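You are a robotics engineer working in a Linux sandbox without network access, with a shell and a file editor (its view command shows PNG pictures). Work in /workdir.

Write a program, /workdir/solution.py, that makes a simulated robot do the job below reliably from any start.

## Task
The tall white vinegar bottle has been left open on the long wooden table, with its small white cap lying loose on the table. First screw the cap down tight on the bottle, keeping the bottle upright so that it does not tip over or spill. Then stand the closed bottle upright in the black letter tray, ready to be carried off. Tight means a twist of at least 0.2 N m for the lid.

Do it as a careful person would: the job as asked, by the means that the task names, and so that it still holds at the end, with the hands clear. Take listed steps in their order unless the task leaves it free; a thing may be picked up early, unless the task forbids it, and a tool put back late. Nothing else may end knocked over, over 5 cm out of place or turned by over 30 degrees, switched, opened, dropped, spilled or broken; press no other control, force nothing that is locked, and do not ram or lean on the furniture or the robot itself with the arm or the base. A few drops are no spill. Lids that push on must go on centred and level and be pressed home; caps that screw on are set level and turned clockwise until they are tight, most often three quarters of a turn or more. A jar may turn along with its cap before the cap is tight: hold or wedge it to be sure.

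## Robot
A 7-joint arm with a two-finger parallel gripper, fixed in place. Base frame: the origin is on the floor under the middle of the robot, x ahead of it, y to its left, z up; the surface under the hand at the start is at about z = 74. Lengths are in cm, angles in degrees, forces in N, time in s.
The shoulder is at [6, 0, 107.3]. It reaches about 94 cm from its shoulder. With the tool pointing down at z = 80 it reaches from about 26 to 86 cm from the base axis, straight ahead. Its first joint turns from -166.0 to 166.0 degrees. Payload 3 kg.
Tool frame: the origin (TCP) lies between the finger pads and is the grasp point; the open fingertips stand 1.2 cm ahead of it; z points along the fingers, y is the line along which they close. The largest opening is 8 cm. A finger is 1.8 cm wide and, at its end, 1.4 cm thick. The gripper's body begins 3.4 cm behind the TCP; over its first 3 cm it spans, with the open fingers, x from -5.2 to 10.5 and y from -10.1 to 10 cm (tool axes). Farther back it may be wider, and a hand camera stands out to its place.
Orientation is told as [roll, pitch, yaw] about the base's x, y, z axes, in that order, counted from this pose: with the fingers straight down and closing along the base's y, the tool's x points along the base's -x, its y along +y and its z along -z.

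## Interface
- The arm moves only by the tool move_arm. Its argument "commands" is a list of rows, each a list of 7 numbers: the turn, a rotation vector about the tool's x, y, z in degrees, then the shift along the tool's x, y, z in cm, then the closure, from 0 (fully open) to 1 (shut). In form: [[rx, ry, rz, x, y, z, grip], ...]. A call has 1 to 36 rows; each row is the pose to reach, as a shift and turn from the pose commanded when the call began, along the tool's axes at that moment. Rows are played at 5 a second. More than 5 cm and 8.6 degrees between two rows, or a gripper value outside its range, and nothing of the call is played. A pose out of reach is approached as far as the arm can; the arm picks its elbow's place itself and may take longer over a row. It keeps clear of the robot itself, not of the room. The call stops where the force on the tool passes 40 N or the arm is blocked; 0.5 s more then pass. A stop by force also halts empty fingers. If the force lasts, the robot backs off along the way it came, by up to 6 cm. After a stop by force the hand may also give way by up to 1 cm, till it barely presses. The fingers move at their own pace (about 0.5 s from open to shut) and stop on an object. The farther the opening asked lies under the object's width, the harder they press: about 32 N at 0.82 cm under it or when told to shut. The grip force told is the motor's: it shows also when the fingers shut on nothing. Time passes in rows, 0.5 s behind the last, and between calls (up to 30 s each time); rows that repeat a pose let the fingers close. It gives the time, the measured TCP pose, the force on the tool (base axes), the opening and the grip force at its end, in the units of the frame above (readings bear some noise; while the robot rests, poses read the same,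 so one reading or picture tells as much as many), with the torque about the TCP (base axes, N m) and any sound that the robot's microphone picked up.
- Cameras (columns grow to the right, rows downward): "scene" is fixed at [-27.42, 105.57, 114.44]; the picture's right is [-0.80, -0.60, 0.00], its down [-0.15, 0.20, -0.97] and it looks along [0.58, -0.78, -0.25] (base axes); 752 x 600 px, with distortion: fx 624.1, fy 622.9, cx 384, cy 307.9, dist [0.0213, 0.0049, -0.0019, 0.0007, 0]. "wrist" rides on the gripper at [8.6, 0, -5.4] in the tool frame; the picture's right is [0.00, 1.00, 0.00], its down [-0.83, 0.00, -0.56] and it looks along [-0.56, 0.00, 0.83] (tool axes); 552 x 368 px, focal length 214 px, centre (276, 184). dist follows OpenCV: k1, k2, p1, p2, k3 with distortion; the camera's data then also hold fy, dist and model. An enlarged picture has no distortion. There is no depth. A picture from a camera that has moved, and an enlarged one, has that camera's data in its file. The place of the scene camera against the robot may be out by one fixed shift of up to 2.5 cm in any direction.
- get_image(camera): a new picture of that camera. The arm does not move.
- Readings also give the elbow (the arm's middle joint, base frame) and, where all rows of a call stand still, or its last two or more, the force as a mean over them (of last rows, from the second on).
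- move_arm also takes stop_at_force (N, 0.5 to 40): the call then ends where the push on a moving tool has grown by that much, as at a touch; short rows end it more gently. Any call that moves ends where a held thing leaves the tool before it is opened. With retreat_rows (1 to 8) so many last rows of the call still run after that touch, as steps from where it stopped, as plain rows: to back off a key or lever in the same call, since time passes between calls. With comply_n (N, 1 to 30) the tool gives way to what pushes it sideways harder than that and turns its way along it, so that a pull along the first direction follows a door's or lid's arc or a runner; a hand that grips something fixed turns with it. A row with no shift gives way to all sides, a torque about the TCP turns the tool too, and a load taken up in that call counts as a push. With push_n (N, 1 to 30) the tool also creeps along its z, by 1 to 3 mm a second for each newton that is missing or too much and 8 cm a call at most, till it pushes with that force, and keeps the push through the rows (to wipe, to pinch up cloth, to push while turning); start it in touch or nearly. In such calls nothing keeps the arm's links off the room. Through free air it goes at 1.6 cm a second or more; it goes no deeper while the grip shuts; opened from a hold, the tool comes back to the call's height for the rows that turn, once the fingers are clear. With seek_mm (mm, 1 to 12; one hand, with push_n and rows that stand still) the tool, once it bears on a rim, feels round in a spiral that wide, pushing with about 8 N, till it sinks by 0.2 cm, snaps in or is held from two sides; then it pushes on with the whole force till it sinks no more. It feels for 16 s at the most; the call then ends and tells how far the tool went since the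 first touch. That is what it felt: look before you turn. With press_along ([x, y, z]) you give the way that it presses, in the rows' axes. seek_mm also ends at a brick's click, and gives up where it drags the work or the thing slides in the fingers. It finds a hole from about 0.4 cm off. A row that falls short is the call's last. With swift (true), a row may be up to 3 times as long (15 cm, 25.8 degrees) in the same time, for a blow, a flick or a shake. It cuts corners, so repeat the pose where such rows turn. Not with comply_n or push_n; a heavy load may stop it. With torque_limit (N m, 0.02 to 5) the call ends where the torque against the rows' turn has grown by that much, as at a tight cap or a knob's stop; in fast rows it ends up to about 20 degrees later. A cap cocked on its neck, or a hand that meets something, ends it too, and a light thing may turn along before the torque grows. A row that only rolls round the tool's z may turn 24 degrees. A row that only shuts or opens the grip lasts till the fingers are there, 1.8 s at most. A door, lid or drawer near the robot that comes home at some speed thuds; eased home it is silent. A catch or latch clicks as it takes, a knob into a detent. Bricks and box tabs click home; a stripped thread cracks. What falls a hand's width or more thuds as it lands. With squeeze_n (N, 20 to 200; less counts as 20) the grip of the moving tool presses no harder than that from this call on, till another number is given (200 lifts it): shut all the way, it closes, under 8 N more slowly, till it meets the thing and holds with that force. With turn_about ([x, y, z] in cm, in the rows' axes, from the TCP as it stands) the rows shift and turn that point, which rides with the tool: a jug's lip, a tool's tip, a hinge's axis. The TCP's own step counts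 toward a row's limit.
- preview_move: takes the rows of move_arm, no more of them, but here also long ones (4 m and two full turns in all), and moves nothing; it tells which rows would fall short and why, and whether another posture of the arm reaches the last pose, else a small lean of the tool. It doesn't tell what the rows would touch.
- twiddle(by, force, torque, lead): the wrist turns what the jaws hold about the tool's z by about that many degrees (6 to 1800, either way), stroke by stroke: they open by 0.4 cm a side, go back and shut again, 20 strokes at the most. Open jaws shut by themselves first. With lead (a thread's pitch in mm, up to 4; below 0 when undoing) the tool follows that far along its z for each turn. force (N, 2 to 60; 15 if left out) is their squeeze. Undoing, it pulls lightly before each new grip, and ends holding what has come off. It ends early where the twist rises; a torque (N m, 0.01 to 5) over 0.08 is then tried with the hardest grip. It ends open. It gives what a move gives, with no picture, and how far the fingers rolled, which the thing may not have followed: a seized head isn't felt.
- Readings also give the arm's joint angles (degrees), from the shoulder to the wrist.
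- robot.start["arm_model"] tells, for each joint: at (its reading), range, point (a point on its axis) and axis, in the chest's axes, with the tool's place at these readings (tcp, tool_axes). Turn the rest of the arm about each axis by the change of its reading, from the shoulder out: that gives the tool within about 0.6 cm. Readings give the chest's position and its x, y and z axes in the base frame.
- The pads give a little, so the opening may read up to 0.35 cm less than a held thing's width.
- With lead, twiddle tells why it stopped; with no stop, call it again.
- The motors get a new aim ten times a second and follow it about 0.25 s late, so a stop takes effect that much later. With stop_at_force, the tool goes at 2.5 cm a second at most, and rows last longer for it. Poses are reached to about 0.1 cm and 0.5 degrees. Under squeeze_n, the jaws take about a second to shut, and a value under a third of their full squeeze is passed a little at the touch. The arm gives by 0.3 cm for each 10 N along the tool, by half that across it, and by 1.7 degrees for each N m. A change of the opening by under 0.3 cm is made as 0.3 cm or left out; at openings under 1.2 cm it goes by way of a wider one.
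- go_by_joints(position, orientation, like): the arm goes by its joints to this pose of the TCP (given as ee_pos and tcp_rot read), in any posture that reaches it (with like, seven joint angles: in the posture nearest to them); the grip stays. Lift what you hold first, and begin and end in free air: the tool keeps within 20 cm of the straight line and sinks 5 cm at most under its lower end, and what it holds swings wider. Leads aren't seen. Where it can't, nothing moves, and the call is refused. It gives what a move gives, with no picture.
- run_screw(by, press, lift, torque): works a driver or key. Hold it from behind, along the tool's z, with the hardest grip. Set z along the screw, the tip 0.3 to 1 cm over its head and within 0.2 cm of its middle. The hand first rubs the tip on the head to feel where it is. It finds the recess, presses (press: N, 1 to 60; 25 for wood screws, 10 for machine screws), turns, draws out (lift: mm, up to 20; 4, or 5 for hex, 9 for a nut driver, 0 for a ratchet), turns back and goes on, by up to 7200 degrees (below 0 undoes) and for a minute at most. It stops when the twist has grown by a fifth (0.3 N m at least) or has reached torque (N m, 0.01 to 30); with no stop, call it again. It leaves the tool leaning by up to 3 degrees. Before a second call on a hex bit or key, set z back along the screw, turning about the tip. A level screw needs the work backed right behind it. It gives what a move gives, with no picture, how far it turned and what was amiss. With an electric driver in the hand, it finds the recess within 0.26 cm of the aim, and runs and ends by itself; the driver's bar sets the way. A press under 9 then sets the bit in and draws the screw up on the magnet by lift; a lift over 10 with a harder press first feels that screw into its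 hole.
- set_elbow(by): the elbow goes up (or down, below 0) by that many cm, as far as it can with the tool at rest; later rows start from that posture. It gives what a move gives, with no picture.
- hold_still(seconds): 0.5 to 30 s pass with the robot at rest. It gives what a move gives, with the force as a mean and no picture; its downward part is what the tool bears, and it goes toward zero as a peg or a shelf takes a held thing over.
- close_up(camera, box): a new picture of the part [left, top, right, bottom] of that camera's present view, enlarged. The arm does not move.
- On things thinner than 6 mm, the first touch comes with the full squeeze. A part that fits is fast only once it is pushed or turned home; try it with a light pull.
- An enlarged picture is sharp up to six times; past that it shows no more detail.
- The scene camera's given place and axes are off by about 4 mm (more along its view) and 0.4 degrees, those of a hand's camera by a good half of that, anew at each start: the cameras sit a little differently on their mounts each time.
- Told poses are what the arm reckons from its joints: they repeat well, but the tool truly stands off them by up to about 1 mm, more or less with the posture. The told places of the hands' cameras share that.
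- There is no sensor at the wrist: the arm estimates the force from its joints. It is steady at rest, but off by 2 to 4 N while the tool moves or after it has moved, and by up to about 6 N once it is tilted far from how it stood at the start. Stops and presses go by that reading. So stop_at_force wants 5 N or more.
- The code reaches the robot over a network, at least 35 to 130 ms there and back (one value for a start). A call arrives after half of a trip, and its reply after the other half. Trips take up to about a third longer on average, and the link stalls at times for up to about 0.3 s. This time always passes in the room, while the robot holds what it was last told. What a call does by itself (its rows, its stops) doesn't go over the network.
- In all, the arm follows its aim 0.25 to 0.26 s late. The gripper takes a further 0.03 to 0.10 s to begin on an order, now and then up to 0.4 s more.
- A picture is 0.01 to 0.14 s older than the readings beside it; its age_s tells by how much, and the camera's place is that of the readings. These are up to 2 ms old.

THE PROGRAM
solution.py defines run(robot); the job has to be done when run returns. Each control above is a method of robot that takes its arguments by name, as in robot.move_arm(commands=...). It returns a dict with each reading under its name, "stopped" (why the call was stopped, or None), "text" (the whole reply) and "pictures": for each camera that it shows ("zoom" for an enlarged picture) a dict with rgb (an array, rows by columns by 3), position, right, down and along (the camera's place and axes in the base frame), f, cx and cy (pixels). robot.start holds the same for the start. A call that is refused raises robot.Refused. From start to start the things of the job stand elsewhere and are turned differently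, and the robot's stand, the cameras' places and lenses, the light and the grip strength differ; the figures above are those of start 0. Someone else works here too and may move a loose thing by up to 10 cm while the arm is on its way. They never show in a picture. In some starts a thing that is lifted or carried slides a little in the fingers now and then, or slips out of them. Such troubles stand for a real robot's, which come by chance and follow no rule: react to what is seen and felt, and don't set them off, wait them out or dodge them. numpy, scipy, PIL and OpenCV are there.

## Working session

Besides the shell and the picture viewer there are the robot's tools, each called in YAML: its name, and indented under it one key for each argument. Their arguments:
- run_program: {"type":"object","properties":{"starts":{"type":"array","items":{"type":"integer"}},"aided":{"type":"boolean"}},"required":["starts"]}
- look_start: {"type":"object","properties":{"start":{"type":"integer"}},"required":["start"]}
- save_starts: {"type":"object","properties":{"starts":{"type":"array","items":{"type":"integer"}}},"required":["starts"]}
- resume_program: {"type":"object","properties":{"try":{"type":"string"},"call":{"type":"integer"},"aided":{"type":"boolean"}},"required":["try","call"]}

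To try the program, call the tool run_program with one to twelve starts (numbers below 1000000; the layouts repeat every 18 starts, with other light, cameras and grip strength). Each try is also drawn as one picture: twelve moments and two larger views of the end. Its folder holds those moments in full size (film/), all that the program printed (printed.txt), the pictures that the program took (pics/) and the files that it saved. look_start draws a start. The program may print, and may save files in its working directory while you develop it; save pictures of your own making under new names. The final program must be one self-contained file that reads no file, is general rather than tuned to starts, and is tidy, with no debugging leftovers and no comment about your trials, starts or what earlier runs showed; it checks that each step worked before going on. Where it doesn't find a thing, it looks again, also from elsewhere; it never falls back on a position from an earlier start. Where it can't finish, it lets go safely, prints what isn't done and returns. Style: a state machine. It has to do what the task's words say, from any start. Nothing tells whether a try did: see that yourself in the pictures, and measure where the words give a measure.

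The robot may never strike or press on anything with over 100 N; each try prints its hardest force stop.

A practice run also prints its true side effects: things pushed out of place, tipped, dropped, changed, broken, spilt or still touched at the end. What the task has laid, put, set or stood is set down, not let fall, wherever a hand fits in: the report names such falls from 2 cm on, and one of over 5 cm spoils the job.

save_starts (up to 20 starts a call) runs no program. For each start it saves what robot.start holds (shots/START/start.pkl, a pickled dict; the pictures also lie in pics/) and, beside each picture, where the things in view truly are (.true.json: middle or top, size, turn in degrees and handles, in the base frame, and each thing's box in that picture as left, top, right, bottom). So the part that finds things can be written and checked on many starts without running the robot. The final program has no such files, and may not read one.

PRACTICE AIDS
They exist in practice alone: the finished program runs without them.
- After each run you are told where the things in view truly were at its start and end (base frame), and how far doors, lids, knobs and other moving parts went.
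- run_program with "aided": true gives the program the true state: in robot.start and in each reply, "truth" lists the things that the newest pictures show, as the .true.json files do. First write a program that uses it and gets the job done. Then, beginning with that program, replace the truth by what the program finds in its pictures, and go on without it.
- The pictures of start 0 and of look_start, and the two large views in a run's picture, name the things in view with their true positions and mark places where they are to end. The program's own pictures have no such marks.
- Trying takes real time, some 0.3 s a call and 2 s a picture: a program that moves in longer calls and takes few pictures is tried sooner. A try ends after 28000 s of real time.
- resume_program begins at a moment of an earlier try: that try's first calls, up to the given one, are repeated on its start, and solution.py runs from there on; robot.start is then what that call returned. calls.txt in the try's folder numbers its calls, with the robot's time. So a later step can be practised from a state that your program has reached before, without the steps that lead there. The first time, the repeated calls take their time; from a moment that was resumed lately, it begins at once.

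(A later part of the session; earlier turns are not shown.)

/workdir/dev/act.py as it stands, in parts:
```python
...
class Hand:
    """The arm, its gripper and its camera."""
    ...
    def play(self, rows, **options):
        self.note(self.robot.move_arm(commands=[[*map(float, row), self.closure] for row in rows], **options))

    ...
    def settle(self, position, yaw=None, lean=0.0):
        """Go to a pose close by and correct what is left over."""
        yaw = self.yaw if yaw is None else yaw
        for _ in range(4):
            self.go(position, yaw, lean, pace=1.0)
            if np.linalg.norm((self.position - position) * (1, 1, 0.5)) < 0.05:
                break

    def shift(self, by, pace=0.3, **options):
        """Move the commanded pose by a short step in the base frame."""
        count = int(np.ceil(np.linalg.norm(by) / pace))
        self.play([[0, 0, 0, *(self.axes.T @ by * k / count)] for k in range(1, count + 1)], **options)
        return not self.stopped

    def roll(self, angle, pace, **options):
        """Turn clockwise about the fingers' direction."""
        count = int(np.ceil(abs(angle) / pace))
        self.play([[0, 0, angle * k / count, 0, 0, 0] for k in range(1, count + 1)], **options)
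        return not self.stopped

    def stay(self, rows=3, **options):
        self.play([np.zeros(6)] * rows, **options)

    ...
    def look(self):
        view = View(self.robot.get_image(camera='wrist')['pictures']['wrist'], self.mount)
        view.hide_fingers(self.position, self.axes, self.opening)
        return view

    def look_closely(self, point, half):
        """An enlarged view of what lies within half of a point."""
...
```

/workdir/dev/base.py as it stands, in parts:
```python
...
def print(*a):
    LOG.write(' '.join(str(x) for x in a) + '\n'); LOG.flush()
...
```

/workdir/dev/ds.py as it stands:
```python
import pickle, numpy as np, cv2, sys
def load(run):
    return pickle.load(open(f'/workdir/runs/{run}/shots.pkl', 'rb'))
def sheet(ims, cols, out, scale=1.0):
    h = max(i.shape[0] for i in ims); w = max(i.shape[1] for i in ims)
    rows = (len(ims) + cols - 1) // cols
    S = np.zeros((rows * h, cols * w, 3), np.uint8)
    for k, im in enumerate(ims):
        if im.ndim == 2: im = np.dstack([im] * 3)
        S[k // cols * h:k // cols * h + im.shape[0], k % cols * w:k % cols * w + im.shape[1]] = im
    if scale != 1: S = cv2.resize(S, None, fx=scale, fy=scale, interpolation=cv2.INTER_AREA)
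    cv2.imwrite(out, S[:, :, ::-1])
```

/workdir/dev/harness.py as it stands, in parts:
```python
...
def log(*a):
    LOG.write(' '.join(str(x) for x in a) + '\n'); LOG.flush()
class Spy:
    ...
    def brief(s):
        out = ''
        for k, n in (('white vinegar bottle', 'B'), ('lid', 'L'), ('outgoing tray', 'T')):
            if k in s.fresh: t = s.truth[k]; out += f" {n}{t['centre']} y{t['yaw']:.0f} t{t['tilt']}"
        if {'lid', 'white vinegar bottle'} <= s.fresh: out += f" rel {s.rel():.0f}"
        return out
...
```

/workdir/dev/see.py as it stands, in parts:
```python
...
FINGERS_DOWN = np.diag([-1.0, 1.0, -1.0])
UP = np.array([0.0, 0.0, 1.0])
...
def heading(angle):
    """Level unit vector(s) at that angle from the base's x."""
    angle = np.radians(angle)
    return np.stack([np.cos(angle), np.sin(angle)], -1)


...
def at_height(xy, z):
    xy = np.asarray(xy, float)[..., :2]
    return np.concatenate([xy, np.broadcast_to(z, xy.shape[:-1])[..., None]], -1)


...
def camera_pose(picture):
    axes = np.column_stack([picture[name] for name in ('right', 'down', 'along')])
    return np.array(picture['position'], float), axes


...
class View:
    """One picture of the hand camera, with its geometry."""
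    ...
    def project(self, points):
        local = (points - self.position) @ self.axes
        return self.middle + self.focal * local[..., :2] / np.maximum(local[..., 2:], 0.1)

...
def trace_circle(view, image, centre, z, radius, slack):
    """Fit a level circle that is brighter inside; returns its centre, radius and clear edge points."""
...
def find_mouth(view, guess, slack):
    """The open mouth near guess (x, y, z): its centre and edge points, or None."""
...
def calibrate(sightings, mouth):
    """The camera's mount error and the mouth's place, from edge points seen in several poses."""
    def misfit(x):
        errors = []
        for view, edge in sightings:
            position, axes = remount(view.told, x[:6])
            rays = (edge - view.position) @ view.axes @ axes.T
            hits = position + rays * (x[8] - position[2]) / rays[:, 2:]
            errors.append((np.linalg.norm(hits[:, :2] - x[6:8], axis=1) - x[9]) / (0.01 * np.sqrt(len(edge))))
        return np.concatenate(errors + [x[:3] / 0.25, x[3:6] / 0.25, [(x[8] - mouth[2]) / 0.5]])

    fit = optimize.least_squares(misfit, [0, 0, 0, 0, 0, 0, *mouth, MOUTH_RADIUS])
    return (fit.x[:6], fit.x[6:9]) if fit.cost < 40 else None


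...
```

View /workdir/dev/v1.png

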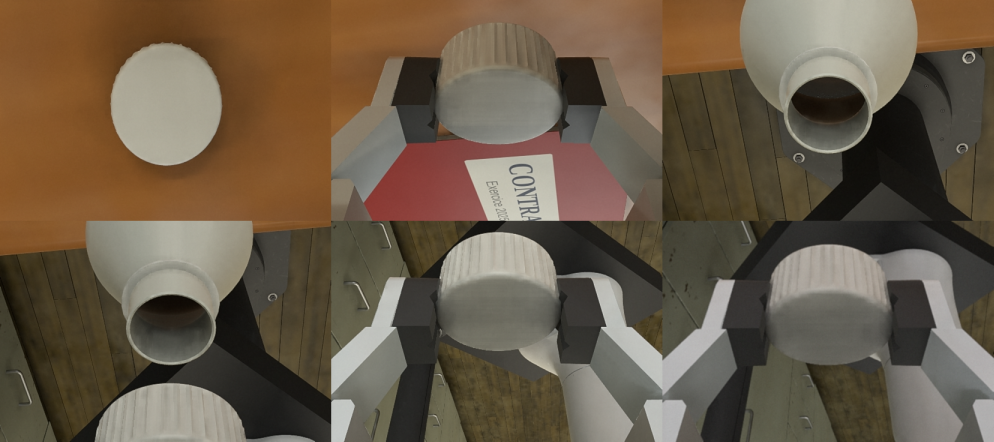

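```bash
cd /workdir/dev; cat > x2.py <<'E'
def run(robot):
    spy = Spy(robot)
    class R: pass
    st = dict(robot.start)
    pic = robot.get_image(camera='wrist')
    st['pictures'] = pic['pictures']
    spy.start = st; spy.last = st
    h = Hand(spy); h.closure = 1.0
    def peek(tag):
        v = h.look_closely(h.position + np.array([0,0,-1.5]), 3.5)
        log('RES', tag, h.position, h.force, h.opening, spy.truth.get('lid'), spy.truth.get('white vinegar bottle'))
    peek('start')
    for k in range(8):
        h.shift(-0.12 * UP, pace=0.06); h.stay(2)
        peek(k)
    pickle.dump(spy.shots, open('shots.pkl', 'wb'))
E
cat see.py act.py harness.py x2.py > ../solution.py
```

```text
(no output)
```

resume_program:
  try: "013_start2"
  call: 78
  aided: true

```text
start 2: the program ran to its end; ended at 147 s after 26 calls; force stops 0; side effects: vinegar/cap is still touched; picture: runs/014_start2/film.png
truly, at the start (base frame, cm): white vinegar bottle middle [36.8, 23.3, 86.6], turned -97.0 degrees; outgoing tray middle [25.0, 81.6, 77.0], turned -43.0 degrees
truly, at the end (base frame, cm): white vinegar bottle middle [27.9, 37.3, 86.7], turned -71.0 degrees; outgoing tray middle [25.0, 81.6, 77.0], turned -43.0 degrees; lid middle [27.9, 37.5, 100.1], turned 141.0 degrees; letter middle [43.5, 57.6, 74.1], turned -48.0 degrees
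```

```bash
cd /workdir/runs/014_start2; cut -c1-420 log.txt
```

```text
  1 close_up  B[27.9, 37.3, 86.6] y-71 t0 L[27.9, 37.4, 100.2] y141 t0 T[25.0, 81.6, 77.0] y-43 t0 rel -148
RES start [ 27.88  37.41 101.3 ] [-0.2 -0.4 -1.6] 3.42 {'name': 'lid', 'centre': [27.9, 37.4, 100.2], 'size': [3.6, 3.6, 1.6], 'yaw': 141.0, 'tilt': 0, 'foot_top_z': [99.4, 101.0]} {'name': 'white vinegar bottle', 'centre': [27.9, 37.3, 86.6], 'size': [8.0, 8.0, 25.3], 'yaw': -71.0, 'tilt': 0, 'foot_top_z': [74.0, 99.3]}
  2 t=129.9 n=2  p=[27.89, 37.43, 101.2] r=[-0.2, 0.0, -140.4] F=[-0.2, -0.5, -1.1] Mz=0.1 o=3.42 g=43.7 q7=-150.1 
  3 t=130.9 n=2  p=[27.89, 37.43, 101.21] r=[-0.2, 0.0, -140.4] F=[-0.1, -0.6, -1.2] Mz=0.1 o=3.42 g=43.0 q7=-150.1 
  4 close_up  B[27.9, 37.3, 86.6] y-71 t0 L[27.9, 37.4, 100.1] y141 t0 T[25.0, 81.6, 77.0] y-43 t0 rel -148
RES 0 [ 27.89  37.43 101.21] [-0.1 -0.6 -1.2] 3.42 {'name': 'lid', 'centre': [27.9, 37.4, 100.1], 'size': [3.6, 3.6, 1.6], 'yaw': 141.0, 'tilt': 0, 'foot_top_z': [99.3, 100.9]} {'name': 'white vinegar bottle', 'centre': [27.9, 37.3, 86.6], 'size': [8.0, 8.0, 25.3], 'yaw': -71.0, 'tilt': 0, 'foot_top_z': [74.0, 99.3]}
  5 t=132.1 n=2  p=[27.9, 37.44, 101.2] r=[-0.1, 0.0, -140.4] F=[-0.2, -0.6, 1.4] Mz=0.15 o=3.42 g=43.1 q7=-150.0 
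  6 t=133.1 n=2  p=[27.9, 37.44, 101.2] r=[-0.1, 0.0, -140.4] F=[-0.1, -0.5, 1.4] Mz=0.17 o=3.42 g=42.3 q7=-150.0 
  7 close_up  B[27.9, 37.3, 86.6] y-71 t0 L[27.9, 37.4, 100.1] y141 t0 T[25.0, 81.6, 77.0] y-43 t0 rel -148
RES 1 [ 27.9   37.44 101.2 ] [-0.1 -0.5  1.4] 3.42 {'name': 'lid', 'centre': [27.9, 37.4, 100.1], 'size': [3.6, 3.6, 1.6], 'yaw': 141.0, 'tilt': 0, 'foot_top_z': [99.3, 100.9]} {'name': 'white vinegar bottle', 'centre': [27.9, 37.3, 86.6], 'size': [8.0, 8.0, 25.3], 'yaw': -71.0, 'tilt': 0, 'foot_top_z': [74.0, 99.3]}
  8 t=134.3 n=2  p=[27.9, 37.45, 101.2] r=[0.0, 0.1, -140.4] F=[-1.0, -2.0, 6.5] Mz=0.14 o=3.42 g=43.4 q7=-149.9 
  9 t=135.4 n=2  p=[27.9, 37.46, 101.2] r=[0.0, 0.1, -140.4] F=[-0.8, -1.7, 6.3] Mz=0.14 o=3.42 g=43.0 q7=-149.9 
  10 close_up  B[27.9, 37.3, 86.6] y-71 t0 L[27.9, 37.4, 100.1] y141 t0 T[25.0, 81.6, 77.0] y-43 t0 rel -148
RES 2 [ 27.9   37.46 101.2 ] [-0.8 -1.7  6.3] 3.42 {'name': 'lid', 'centre': [27.9, 37.4, 100.1], 'size': [3.6, 3.6, 1.6], 'yaw': 141.0, 'tilt': 0, 'foot_top_z': [99.3, 100.9]} {'name': 'white vinegar bottle', 'centre': [27.9, 37.3, 86.6], 'size': [8.0, 8.0, 25.3], 'yaw': -71.0, 'tilt': 0, 'foot_top_z': [74.0, 99.3]}
  11 t=136.6 n=2  p=[27.91, 37.48, 101.19] r=[0.3, -0.1, -140.5] F=[-0.1, 0.5, 7.7] Mz=0.24 o=3.42 g=43.3 q7=-149.8 
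  12 t=137.6 n=2  p=[27.91, 37.48, 101.19] r=[0.3, -0.1, -140.4] F=[-0.1, 0.1, 8.0] Mz=0.25 o=3.42 g=43.1 q7=-149.9 
  13 close_up  B[27.9, 37.3, 86.6] y-71 t0 L[27.9, 37.5, 100.1] y141 t0 T[25.0, 81.6, 77.0] y-43 t0 rel -148
RES 3 [ 27.91  37.48 101.19] [-0.1  0.1  8. ] 3.42 {'name': 'lid', 'centre': [27.9, 37.5, 100.1], 'size': [3.6, 3.6, 1.6], 'yaw': 141.0, 'tilt': 0, 'foot_top_z': [99.3, 100.9]} {'name': 'white vinegar bottle', 'centre': [27.9, 37.3, 86.6], 'size': [8.0, 8.0, 25.3], 'yaw': -71.0, 'tilt': 0, 'foot_top_z': [74.0, 99.3]}
  14 t=138.9 n=2  p=[27.9, 37.48, 101.18] r=[0.4, -0.1, -140.5] F=[-0.9, -1.2, 10.0] Mz=0.12 o=3.42 g=43.2 q7=-149.8 
  15 t=139.9 n=2  p=[27.91, 37.48, 101.18] r=[0.4, -0.1, -140.5] F=[-0.7, -1.3, 10.2] Mz=0.12 o=3.42 g=43.2 q7=-149.8 
  16 close_up  B[27.9, 37.3, 86.7] y-71 t0 L[27.9, 37.5, 100.1] y141 t1 T[25.0, 81.6, 77.0] y-43 t0 rel -148
RES 4 [ 27.91  37.48 101.18] [-0.7 -1.3 10.2] 3.42 {'name': 'lid', 'centre': [27.9, 37.5, 100.1], 'size': [3.6, 3.6, 1.6], 'yaw': 141.0, 'tilt': 1, 'foot_top_z': [99.3, 100.9]} {'name': 'white vinegar bottle', 'centre': [27.9, 37.3, 86.7], 'size': [8.0, 8.0, 25.3], 'yaw': -71.0, 'tilt': 0, 'foot_top_z': [74.0, 99.3]}
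  17 t=141.1 n=2  p=[27.92, 37.49, 101.18] r=[0.4, -0.1, -140.5] F=[-0.7, -0.9, 12.2] Mz=0.13 o=3.42 g=43.5 q7=-149.8 
  18 t=142.2 n=2  p=[27.92, 37.5, 101.18] r=[0.4, -0.1, -140.5] F=[-0.6, -0.7, 12.3] Mz=0.12 o=3.42 g=42.8 q7=-149.9 
  19 close_up  B[27.9, 37.3, 86.6] y-71 t0 L[27.9, 37.5, 100.1] y141 t1 T[25.0, 81.6, 77.0] y-43 t0 rel -148
RES 5 [ 27.92  37.5  101.18] [-0.6 -0.7 12.3] 3.42 {'name': 'lid', 'centre': [27.9, 37.5, 100.1], 'size': [3.6, 3.6, 1.6], 'yaw': 141.0, 'tilt': 1, 'foot_top_z': [99.3, 100.9]} {'name': 'white vinegar bottle', 'centre': [27.9, 37.3, 86.6], 'size': [8.0, 8.0, 25.3], 'yaw': -71.0, 'tilt': 0, 'foot_top_z': [74.0, 99.3]}
  20 t=143.4 n=2  p=[27.93, 37.51, 101.18] r=[0.4, -0.1, -140.5] F=[-1.0, -1.4, 14.8] Mz=0.11 o=3.42 g=42.4 q7=-149.9 
  21 t=144.4 n=2  p=[27.93, 37.51, 101.18] r=[0.4, -0.1, -140.4] F=[-1.0, -1.2, 14.6] Mz=0.13 o=3.42 g=42.9 q7=-149.9 
  22 close_up  B[27.9, 37.3, 86.6] y-71 t0 L[27.9, 37.5, 100.1] y141 t1 T[25.0, 81.6, 77.0] y-43 t0 rel -148
RES 6 [ 27.93  37.51 101.18] [-1.  -1.2 14.6] 3.42 {'name': 'lid', 'centre': [27.9, 37.5, 100.1], 'size': [3.6, 3.6, 1.6], 'yaw': 141.0, 'tilt': 1, 'foot_top_z': [99.3, 100.9]} {'name': 'white vinegar bottle', 'centre': [27.9, 37.3, 86.6], 'size': [8.0, 8.0, 25.3], 'yaw': -71.0, 'tilt': 0, 'foot_top_z': [74.0, 99.3]}
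  23 t=145.6 n=2  p=[27.93, 37.52, 101.18] r=[0.4, -0.1, -140.4] F=[-2.0, -1.8, 16.8] Mz=0.13 o=3.42 g=42.8 q7=-149.9 
  24 t=146.7 n=2  p=[27.92, 37.52, 101.18] r=[0.4, -0.1, -140.4] F=[-2.0, -1.8, 16.9] Mz=0.12 o=3.42 g=43.1 q7=-149.9 
  25 close_up  B[27.9, 37.3, 86.7] y-71 t0 L[27.9, 37.5, 100.1] y141 t1 T[25.0, 81.6, 77.0] y-43 t0 rel -148
RES 7 [ 27.92  37.52 101.18] [-2.  -1.8 16.9] 3.42 {'name': 'lid', 'centre': [27.9, 37.5, 100.1], 'size': [3.6, 3.6, 1.6], 'yaw': 141.0, 'tilt': 1, 'foot_top_z': [99.3, 100.9]} {'name': 'white vinegar bottle', 'centre': [27.9, 37.3, 86.7], 'size': [8.0, 8.0, 25.3], 'yaw': -71.0, 'tilt': 0, 'foot_top_z': [74.0, 99.3]}
```

```bash
cd /workdir/dev; cat > resume.py <<'E'
def resumed(robot, closure):
    spy = Spy(robot)
    st = dict(robot.start)
    st['pictures'] = robot.get_image(camera='wrist')['pictures']
    spy.start = st; spy.last = st
    h = Hand(spy); h.closure = closure
    return spy, h
E
cat > x2.py <<'E'
def run(robot):
    spy, h = resumed(robot, 1.0)
    yaw = h.yaw
    c = np.array([27.88, 37.33])
    for d in [(0,0),(.06,0),(-.06,0),(0,.06),(0,-.06),(.05,.05),(-.05,.05),(.05,-.05),(-.05,-.05),(.1,0),(-.1,0),(0,0),(0,-.1),(0.1,-0.1),(-0.1,-0.1)]:
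        p = at_height(c + d, 101.5)
        h.shift((101.6 - h.position[2]) * UP)
        h.settle(p, yaw)
        p0 = h.position.copy()
        h.shift(-0.8 * UP, pace=0.2, stop_at_force=6)
        log('RES', d, p0, h.position, h.force, 'IN' if h.position[2] < 101.0 else '')
    h.look()
E
cat see.py act.py harness.py resume.py x2.py > ../solution.py
```

```text
(no output)
```

resume_program:
  try: "013_start2"
  call: 78
  aided: true

```text
start 2: the program ran to its end; ended at 213 s after 67 calls; force stops 0; side effects: vinegar/cap is still touched; picture: runs/015_start2/film.png
truly, at the start (base frame, cm): white vinegar bottle middle [36.8, 23.3, 86.6], turned -97.0 degrees; outgoing tray middle [25.0, 81.6, 77.0], turned -43.0 degrees
truly, at the end (base frame, cm): white vinegar bottle middle [27.9, 37.3, 86.6], turned -71.0 degrees; outgoing tray middle [25.0, 81.6, 77.0], turned -43.0 degrees; lid middle [27.8, 37.2, 100.1], turned 141.0 degrees; letter middle [43.5, 57.6, 74.1], turned -48.0 degrees
```

```bash
cd /workdir/runs/; d=$(ls -d 0*_start2 | tail -1); grep RES $d/log.txt; tail -1 $d/log.txt
```

```text
RES (0, 0) [ 27.86  37.29 101.52] [ 27.86  37.25 100.67] [ 0.6  0.  -0.2] IN
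RES (0.06, 0) [ 27.96  37.31 101.46] [ 27.96  37.31 100.64] [ 2.5 -0.8 -0.9] IN
RES (-0.06, 0) [ 27.76  37.34 101.49] [ 27.78  37.35 101.21] [ 2.3  0.  -1.6] 
RES (0, 0.06) [ 27.9   37.38 101.48] [ 27.89  37.34 100.72] [ 2.4 -0.5 -1.8] IN
RES (0, -0.06) [ 27.87  37.3  101.44] [ 27.87  37.25 101.18] [ 1.1 -0.8 -2.3] 
RES (0.05, 0.05) [ 27.97  37.36 101.54] [ 27.98  37.33 100.72] [ 1.1 -0.8 -1.5] IN
RES (-0.05, 0.05) [ 27.82  37.35 101.56] [ 27.82  37.34 100.73] [ 2.9 -0.3 -0.6] IN
RES (0.05, -0.05) [ 27.86  37.28 101.42] [ 27.87  37.28 100.66] [1.1 0.7 0. ] IN
RES (-0.05, -0.05) [ 27.86  37.31 101.45] [ 27.85  37.29 100.63] [ 1.6 -0.3  0.3] IN
RES (0.1, 0) [ 27.99  37.36 101.54] [ 27.97  37.36 100.66] [ 1.4 -0.3 -0.6] IN
RES (-0.1, 0) [ 27.73  37.29 101.48] [ 27.75  37.35 101.22] [ 0.3 -0.1 -0.7] 
RES (0, 0) [ 27.92  37.32 101.48] [ 27.87  37.3  100.64] [ 2.3 -0.5 -0.4] IN
RES (0, -0.1) [ 27.91  37.29 101.52] [ 27.89  37.27 100.72] [ 2.1 -1.1 -0.8] IN
RES (0.1, -0.1) [ 27.96  37.22 101.51] [ 27.97  37.21 101.22] [ 1.7 -1.5 -0.6] 
RES (-0.1, -0.1) [ 27.78  37.22 101.53] [ 27.79  37.24 101.24] [ 2.  -1.  -0.2] 
  66 get_image  B[27.9, 37.3, 86.6] y-71 t0 L[27.8, 37.2, 100.1] y141 t0 T[25.0, 81.6, 77.0] y-43 t0 rel -148
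```

```bash
cd /workdir/dev; cat > x2.py <<'E'
def run(robot):
    spy, h = resumed(robot, 1.0)
    yaw = h.yaw
    c = np.array([27.90, 37.32])
    for mode in ('seek', 'spin'):
      for d in [(0.15,0),(0,.2),(-.25,0),(0,-.3)]:
        p = at_height(c + d, 101.5)
        h.shift((101.6 - h.position[2]) * UP)
        h.settle(p, yaw)
        p0 = h.position.copy()
        h.shift(-0.8 * UP, pace=0.2, stop_at_force=6)
        p1 = h.position.copy()
        if mode == 'seek':
            h.stay(3, push_n=8, seek_mm=4)
            log(spy.last['text'][-400:])
        else:
            k = np.arange(1, 37)
            xy = (0.3 * k / 36)[:, None] * heading(k * 36)
            h.play([[0, 0, -2.5 * i * -1, *v, 0] for i, v in zip(k, xy)], push_n=6)
        h.look()
        log('RES', mode, d, p0, p1, h.position, h.force, 'IN' if h.position[2] < 101.0 else '', spy.brief(), h.stopped)
        if mode == 'spin':
            h.roll(-120, 8)
E
cat see.py act.py harness.py resume.py x2.py > ../solution.py
```

```text
(no output)
```

resume_program:
  try: "013_start2"
  call: 78
  aided: true

```text
start 2: the program ran to its end; ended at 283 s after 48 calls; force stops 0; side effects: vinegar/cap is still touched; picture: runs/016_start2/film.png
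truly, at the start (base frame, cm): white vinegar bottle middle [36.8, 23.3, 86.6], turned -97.0 degrees; outgoing tray middle [25.0, 81.6, 77.0], turned -43.0 degrees
truly, at the end (base frame, cm): white vinegar bottle middle [27.8, 37.3, 86.7], turned -76.0 degrees; outgoing tray middle [25.0, 81.6, 77.0], turned -43.0 degrees; lid middle [27.6, 37.0, 100.1], turned 171.0 degrees; letter middle [43.5, 57.6, 74.1], turned -48.0 degrees
```

```bash
cd /workdir/runs/; d=$(ls -d 0*_start2 | tail -1); grep -E "RES|seek|felt|touch" $d/log.txt | cut -c1-330
```

```text
  4 t=149.4 n=3 {'push_n': 8, 'seek_mm': 4} p=[28.08, 37.28, 101.19] r=[-0.1, 0.0, -140.2] F=[0.8, 1.3, 6.2] Mz=-0.06 o=3.42 g=43.4 q7=-151.2 
the tool went since the first touch: [0.03, -0.09, 0.01]
RES seek (0.15, 0) [ 28.04  37.36 101.52] [ 28.04  37.38 101.21] [ 28.08  37.28 101.19] [0.8 1.3 6.2]   B[27.9, 37.3, 86.7] y-71 t0 L[28.1, 37.2, 100.1] y141 t0 T[25.0, 81.6, 77.0] y-43 t0 rel -148 None
  9 t=170.7 n=3 {'push_n': 8, 'seek_mm': 4} p=[27.85, 37.45, 101.22] r=[0.0, 0.5, -139.8] F=[2.5, 1.3, 7.4] Mz=0.29 o=3.42 g=42.7 q7=-151.4 
the tool went since the first touch: [-0.04, -0.09, 0.01]
RES seek (0, 0.2) [ 27.9   37.53 101.5 ] [ 27.91  37.53 101.21] [ 27.85  37.45 101.22] [2.5 1.3 7.4]   B[27.9, 37.3, 86.7] y-72 t0 L[27.9, 37.5, 100.1] y142 t0 T[25.0, 81.6, 77.0] y-43 t0 rel -146 None
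  14 t=191.8 n=3 {'push_n': 8, 'seek_mm': 4} p=[27.64, 37.38, 101.23] r=[-0.1, 0.4, -139.5] F=[-0.5, 1.7, 5.5] Mz=0.09 o=3.42 g=43.0 q7=-152.2 
the tool went since the first touch: [0.01, -0.02, -0.01]
RES seek (-0.25, 0) [ 27.61  37.31 101.49] [ 27.61  37.34 101.24] [ 27.64  37.38 101.23] [-0.5  1.7  5.5]   B[27.9, 37.3, 86.7] y-72 t0 L[27.6, 37.4, 100.1] y142 t0 T[25.0, 81.6, 77.0] y-43 t0 rel -146 None
  19 t=213.0 n=3 {'push_n': 8, 'seek_mm': 4} p=[27.91, 37.11, 101.2] r=[-0.5, 0.5, -139.8] F=[3.0, -0.8, 5.4] Mz=-0.08 o=3.4 g=43.2 q7=-152.9 
the tool went since the first touch: [-0.01, -0.05, -0.01]
RES seek (0, -0.3) [ 27.9   37.06 101.53] [ 27.91  37.1  101.21] [ 27.91  37.11 101.2 ] [ 3.  -0.8  5.4]   B[27.9, 37.3, 86.7] y-72 t0 L[27.9, 37.1, 100.1] y142 t1 T[25.0, 81.6, 77.0] y-43 t0 rel -146 None
RES spin (0.15, 0) [ 28.09  37.33 101.51] [ 28.09  37.37 101.2 ] [ 27.84  37.44 100.19] [ 2.9 -0.4  5.5] IN  B[27.9, 37.4, 86.7] y-74 t0 L[27.9, 37.4, 99.1] y51 t0 T[25.0, 81.6, 77.0] y-43 t0 rel 125 None
RES spin (0, 0.2) [ 27.89  37.53 101.5 ] [ 27.87  37.51 101.21] [ 27.77  37.51 100.21] [ 4.3 -2.   7.3] IN  B[27.8, 37.4, 86.7] y-76 t0 L[27.8, 37.5, 99.1] y51 t0 T[25.0, 81.6, 77.0] y-43 t0 rel 127 None
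RES spin (-0.25, 0) [ 27.68  37.34 101.46] [ 27.65  37.33 101.23] [ 27.51  37.4  101.32] [2.6 1.1 6.1]   B[27.6, 37.0, 86.7] y-76 t2 L[27.4, 37.4, 100.2] y51 t0 T[25.0, 81.6, 77.0] y-43 t0 rel 127 None
RES spin (0, -0.3) [ 27.89  37.02 101.58] [ 27.91  37.01 101.22] [ 27.58  37.06 101.39] [ 0.7 -0.2  4.5]   B[28.5, 37.5, 86.8] y-76 t3 L[27.6, 37.0, 100.3] y51 t0 T[25.0, 81.6, 77.0] y-43 t0 rel 127 None
```

```bash
cd /workdir/dev; cat > v2.py <<'E'
from ds import *
exec(open('see.py').read())
np.set_printoptions(precision=3, suppress=True, linewidth=200)
ims=[]
for run in ('013_start2','013_start3'):
    S=load(run)
    ms=[s for s in S if s['state']=='measure']
    b=np.array([t for t in ms[0]['truth'] if 'bottle' in t['name']][0]['centre']); mouth=at_height(b,99.3)
    si=[]
    for s in ms:
        v=View(s['pic'],np.zeros(6)); f=find_mouth(v,mouth,1.5); si.append((v,f[1]))
    mount,mouth=calibrate(si,mouth); print(run,mount,mouth)
    for s in S:
        if s['state']=='seat_cap':
            v=View(s['pic'],mount)
            b=np.array([t for t in s['truth'] if 'bottle' in t['name']][0]['centre'])
            f=find_mouth(v,at_height(b,mouth[2]),1.0)
            print(s['n'], f and f[0])
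    for s in [[s for s in S if s['state']==st][-1] for st in ('pick_cap','seat_cap')]:
        v=View(s['pic'],mount); p=np.array(s['last']['ee_pos']); A=Rotation.from_euler('xyz',s['last']['tcp_rot'],degrees=True).as_matrix()@FINGERS_DOWN
        im=cv2.resize(s['pic']['rgb'],None,fx=2,fy=2,interpolation=cv2.INTER_CUBIC)
        dz=0.3 if (run.endswith('2') and s['state']=='seat_cap') else -0.05
        for z in (dz,dz+1.6):
            ring=np.c_[1.78*heading(np.arange(0,360,6)),np.full(60,z)]
            for u in v.project(p+ring@A.T): cv2.circle(im,(int(2*u[0]),int(2*u[1])),2,(255,0,0),-1)
        ims.append(im[0:560,250:850])
sheet(ims,2,'v1.png',1)
E
python v2.py
```

```text
013_start2 [-0.028  0.075  0.158 -0.036 -0.072  0.113] [36.768 23.426 99.248]
73 [27.856 37.39  99.248]
75 [27.885 37.387 99.248]
76 None
013_start3 [-0.074  0.011 -0.145 -0.028  0.16   0.104] [27.707 30.489 99.261]
38 [27.673 30.484 99.261]
40 [27.701 30.494 99.261]
41 None
```

View /workdir/dev/v1.png

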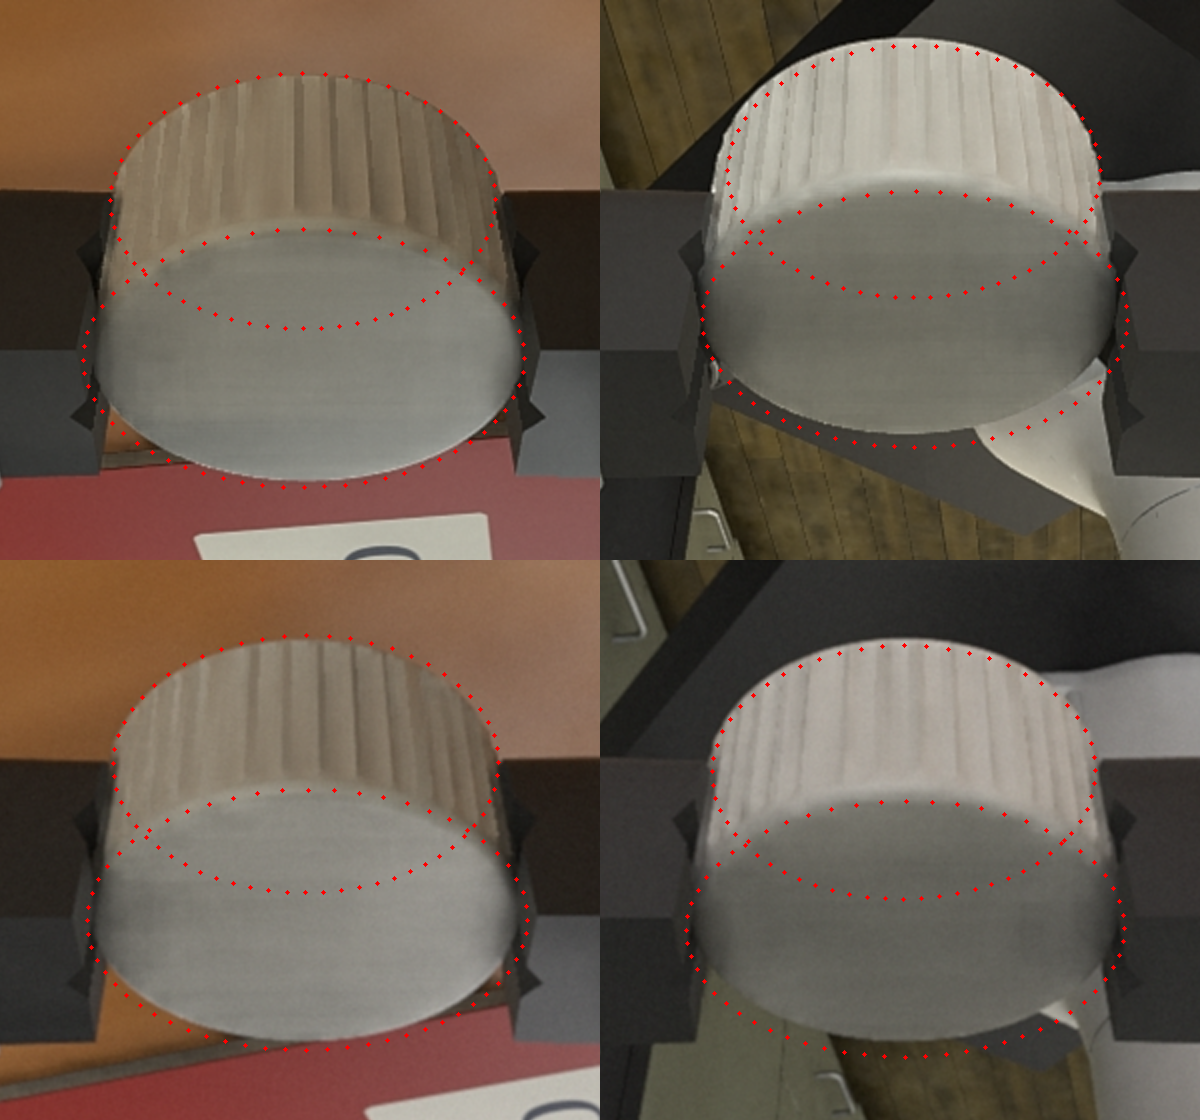

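```bash
cd /workdir/dev; cat > v3.py <<'E'
from ds import *
exec(open('see.py').read())
np.set_printoptions(precision=3, suppress=True, linewidth=200)
for run in ('013_start2','013_start3'):
    S=load(run)
    for s in S[:24]:
        pos,ax=camera_pose(s['pic']); p=np.array(s['last']['ee_pos']); A=Rotation.from_euler('xyz',s['last']['tcp_rot'],degrees=True).as_matrix()@FINGERS_DOWN
        print(s['n'],s['state'],A.T@(pos-p),Rotation.from_matrix(A.T@ax).as_rotvec(degrees=True),round(s['pic']['f'],1),round(s['pic']['cx'],1),round(s['pic']['cy'],1),s['pic'].get('age_s'))
E
python v3.py
```

```text
2 survey [ 8.486  0.015 -5.435] [-26.909 -26.724  87.066] 214.5 276.0 184.0 0.024
4 survey [ 8.529 -0.    -5.431] [-26.935 -26.746  87.038] 214.5 276.0 184.0 0.049
6 survey [ 8.498  0.04  -5.432] [-26.845 -26.652  87.034] 214.5 276.0 184.0 0.045
8 measure [ 8.494  0.041 -5.43 ] [-26.82  -26.654  87.1  ] 907.4 286.6 287.6 0.047
10 measure [ 8.512  0.029 -5.42 ] [-26.894 -26.683  87.082] 684.5 277.6 137.7 0.05
12 measure [ 8.52  -0.051 -5.43 ] [-26.924 -26.773  87.155] 686.4 276.0 134.4 0.05
14 measure [ 8.562 -0.048 -5.388] [-26.979 -26.848  87.107] 629.8 278.9 270.6 0.049
16 measure [ 8.57  -0.032 -5.405] [-26.805 -26.944  86.996] 688.4 279.2 139.1 0.025
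19 find_cap [ 8.529  0.011 -5.422] [-26.827 -26.639  87.104] 214.5 276.0 184.0 0.054
21 make_room [ 8.504  0.021 -5.428] [-26.861 -26.626  87.078] 214.5 276.0 184.0 0.038
23 make_room [ 8.53   0.029 -5.41 ] [-26.858 -26.705  87.093] 939.8 278.2 324.2 0.036
25 make_room [ 8.546  0.041 -5.39 ] [-26.825 -26.666  87.083] 722.0 276.0 168.9 0.025
37 find_cap [ 8.516  0.017 -5.437] [-26.879 -26.637  87.013] 214.5 276.0 184.0 0.033
39 make_room [ 8.527  0.015 -5.41 ] [-26.88  -26.579  87.077] 214.5 276.0 184.0 0.056
41 make_room [ 8.51  0.04 -5.39] [-26.865 -26.643  87.114] 951.1 280.4 314.8 0.028
43 make_room [ 8.548  0.006 -5.45 ] [-26.828 -26.635  87.119] 717.6 277.7 170.6 0.026
55 find_cap [ 8.539  0.031 -5.459] [-26.784 -26.655  87.042] 214.5 276.0 184.0 0.044
57 pick_cap [ 8.533  0.034 -5.435] [-26.818 -26.704  87.104] 392.7 278.7 336.9 0.048
59 pick_cap [ 8.508  0.007 -5.455] [-26.895 -26.643  87.133] 730.9 282.8 586.1 0.027
61 pick_cap [ 8.53   0.047 -5.425] [-26.886 -26.635  87.11 ] 567.9 278.6 452.7 0.042
69 pick_cap [ 8.539  0.016 -5.395] [-26.85  -26.613  87.128] 558.5 276.0 -59.5 0.032
73 seat_cap [ 8.621 -0.04  -5.41 ] [-26.838 -26.924  86.998] 939.8 276.0 319.8 0.053
75 seat_cap [ 8.598 -0.051 -5.41 ] [-26.726 -26.943  86.99 ] 724.2 281.1 168.8 0.045
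76 seat_cap [ 8.598 -0.051 -5.41 ] [-26.733 -26.949  86.99 ] 558.5 276.0 -59.5 0.048
2 survey [ 8.524 -0.034 -5.422] [-26.684 -26.753  87.156] 214.5 276.0 184.0 0.051
4 survey [ 8.52  -0.047 -5.442] [-26.761 -26.684  87.07 ] 214.5 276.0 184.0 0.056
6 survey [ 8.47  -0.018 -5.419] [-26.664 -26.845  87.027] 214.5 276.0 184.0 0.046
8 survey [ 8.518 -0.016 -5.435] [-26.733 -26.847  87.128] 214.5 276.0 184.0 0.034
10 measure [ 8.503 -0.02  -5.395] [-26.67  -26.751  87.053] 910.8 280.2 294.4 0.045
12 measure [ 8.523 -0.03  -5.405] [-26.697 -26.742  87.056] 688.4 276.0 142.3 0.051
14 measure [ 8.564 -0.03  -5.435] [-26.731 -26.705  87.153] 680.5 279.2 139.6 0.051
16 measure [ 8.582 -0.02  -5.42 ] [-26.741 -26.761  87.14 ] 629.8 276.0 273.6 0.056
18 measure [ 8.636  0.003 -5.42 ] [-26.946 -26.774  87.092] 688.4 279.2 139.1 0.026
22 find_cap [ 8.5    0.008 -5.428] [-26.649 -26.853  87.105] 214.5 276.0 184.0 0.055
24 pick_cap [ 8.504 -0.034 -5.395] [-26.648 -26.847  87.005] 394.7 276.0 338.6 0.033
26 pick_cap [ 8.505 -0.011 -5.415] [-26.654 -26.821  87.001] 740.1 276.0 587.7 0.048
28 pick_cap [ 8.496 -0.02  -5.41 ] [-26.723 -26.818  87.078] 589.1 277.4 450.4 0.053
34 pick_cap [ 8.5   -0.01  -5.425] [-26.707 -26.785  87.033] 576.2 274.7 -59.1 0.031
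38 seat_cap [ 8.62  -0.019 -5.415] [-26.901 -26.749  87.152] 962.7 278.2 327.6 0.052
40 seat_cap [ 8.621 -0.004 -5.39 ] [-26.975 -26.798  87.056] 735.5 274.3 172.0 0.034
41 seat_cap [ 8.627 -0.012 -5.39 ] [-26.977 -26.8    87.054] 576.2 274.7 -59.1 0.024
45 run_down [ 8.595  0.01  -5.405] [-26.941 -26.762  87.067] 214.5 276.0 184.0 0.057
52 run_down [ 8.559  0.038 -5.425] [-26.816 -26.921  87.022] 214.5 276.0 184.0 0.046
55 tighten [ 8.608 -0.015 -5.45 ] [-26.872 -26.721  87.098] 214.5 276.0 184.0 0.028
60 tighten [ 8.58  -0.002 -5.46 ] [-26.832 -26.721  87.116] 214.5 276.0 184.0 0.024
62 tighten [ 8.552 -0.052 -5.42 ] [-26.812 -26.602  87.082] 214.5 276.0 184.0 0.053
64 tighten [ 8.562 -0.048 -5.41 ] [-26.757 -26.663  87.072] 214.5 276.0 184.0 0.048
66 tighten [ 8.517 -0.033 -5.424] [-26.627 -26.693  87.102] 214.5 276.0 184.0 0.053
```

```bash
cd /workdir/dev; cat > v4.py <<'E'
from ds import *
exec(open('see.py').read().replace("return (fit.x[:6], fit.x[6:9]) if fit.cost < 40 else None","return (fit.x[:6], fit.x[6:9], fit.cost, fit.x[9])"))
np.set_printoptions(precision=3, suppress=True, linewidth=200)
def tool(s): return np.array(s['last']['ee_pos']),Rotation.from_euler('xyz',s['last']['tcp_rot'],degrees=True).as_matrix()@FINGERS_DOWN
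for run in ('013_start2','013_start3'):
  S=load(run)
  p,A=tool(S[0]); pos,ax=camera_pose(S[0]['pic']); off=A.T@(pos-p); cax=A.T@ax
  for mode in ('told','tool'):
    def pic(s):
        d=dict(s['pic'])
        if mode=='tool':
            p,A=tool(s); d['position']=p+A@off; d['right'],d['down'],d['along']=(A@cax).T
        return d
    ms=[s for s in S if s['state']=='measure']
    b=np.array([t for t in ms[0]['truth'] if 'bottle' in t['name']][0]['centre']); mouth=at_height(b,99.3)
    si=[]
    for s in ms:
        v=View(pic(s),np.zeros(6)); f=find_mouth(v,mouth,1.5); si.append((v,f[1]))
    mount,mouth,cost,r=calibrate(si,mouth); print(run,mode,mount,mouth,cost,r,b)
    for s in S:
        if s['state']=='seat_cap':
            v=View(pic(s),mount)
            b=np.array([t for t in s['truth'] if 'bottle' in t['name']][0]['centre'])
            f=find_mouth(v,at_height(b,mouth[2]),1.0)
            print('  ',s['n'], f and f[0])
    for s in [s for s in S if s['state']=='pick_cap'][1:3]:
        v=View(pic(s),mount); c=np.array([t for t in s['truth'] if t['name']=='lid'][0]['centre'])
        xy,rr,e=trace_circle(v,v.pale,c[:2],mouth[2]-25.3+1.6,1.8,0.3); print('   cap',xy,rr,c)
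E
python v4.py
```

```text
013_start2 told [-0.028  0.075  0.158 -0.036 -0.072  0.113] [36.768 23.426 99.248] 3.734834146755726 1.3720468330726148 [36.8 23.3 86.6]
   73 [27.856 37.39  99.248]
   75 [27.885 37.387 99.248]
   76 None
   cap [46.691 28.408] 1.7763650465254588 [46.7 28.3 74.8]
   cap [46.647 28.388] 1.765593072894491 [46.7 28.3 74.8]
013_start2 tool [-0.095  0.048  0.054 -0.022  0.043  0.082] [36.766 23.364 99.314] 2.041974680120815 1.3741914441535497 [36.8 23.3 86.6]
   73 [27.883 37.31  99.314]
   75 [27.909 37.297 99.314]
   76 None
   cap [46.685 28.346] 1.7754822127033232 [46.7 28.3 74.8]
   cap [46.681 28.302] 1.7682811813948731 [46.7 28.3 74.8]
013_start3 told [-0.074  0.011 -0.145 -0.028  0.16   0.104] [27.707 30.489 99.261] 7.437552437270029 1.3802792973273688 [27.6 30.5 86.6]
   38 [27.673 30.484 99.261]
   40 [27.701 30.494 99.261]
   41 None
   cap [53.813 21.22 ] 1.7756978779735517 [53.7 21.2 74.8]
   cap [53.777 21.221] 1.7646322211194123 [53.7 21.2 74.8]
013_start3 tool [-0.029  0.023 -0.155 -0.042  0.179  0.086] [27.671 30.49  99.316] 9.561216020337213 1.3758578067066 [27.6 30.5 86.6]
   38 [27.634 30.469 99.316]
   40 [27.662 30.496 99.316]
   41 None
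   cap [53.767 21.263] 1.7727202558164974 [53.7 21.2 74.8]
   cap [53.725 21.239] 1.7603793702974944 [53.7 21.2 74.8]
```

```bash
cd /workdir/dev; ls ../shots/0 ../shots/0/pics; cat > v5.py <<'E'
from ds import *
import json,glob
exec(open('see.py').read())
names=set(); ims=[]
for k in range(18):
    st=pickle.load(open(f'../shots/{k}/start.pkl','rb'))
    T=[]
    for f in glob.glob(f'../shots/{k}/pics/*.true.json'):
        j=json.load(open(f)); T+= j if isinstance(j,list) else j.get('things',j)
    names|={t['name'] for t in T}
    ims.append(st['pictures']['scene']['rgb'])
print(names)
sheet(ims[:12],4,'v1.png',0.62)
E
python v5.py
```

```text
../shots/0:
pics
start.pkl

../shots/0/pics:
000_scene.json
000_scene.png
000_scene.true.json
000_wrist.json
000_wrist.png
000_wrist.true.json
{'outgoing tray', 'white vinegar bottle', 'letter', 'contract', 'lid'}
```

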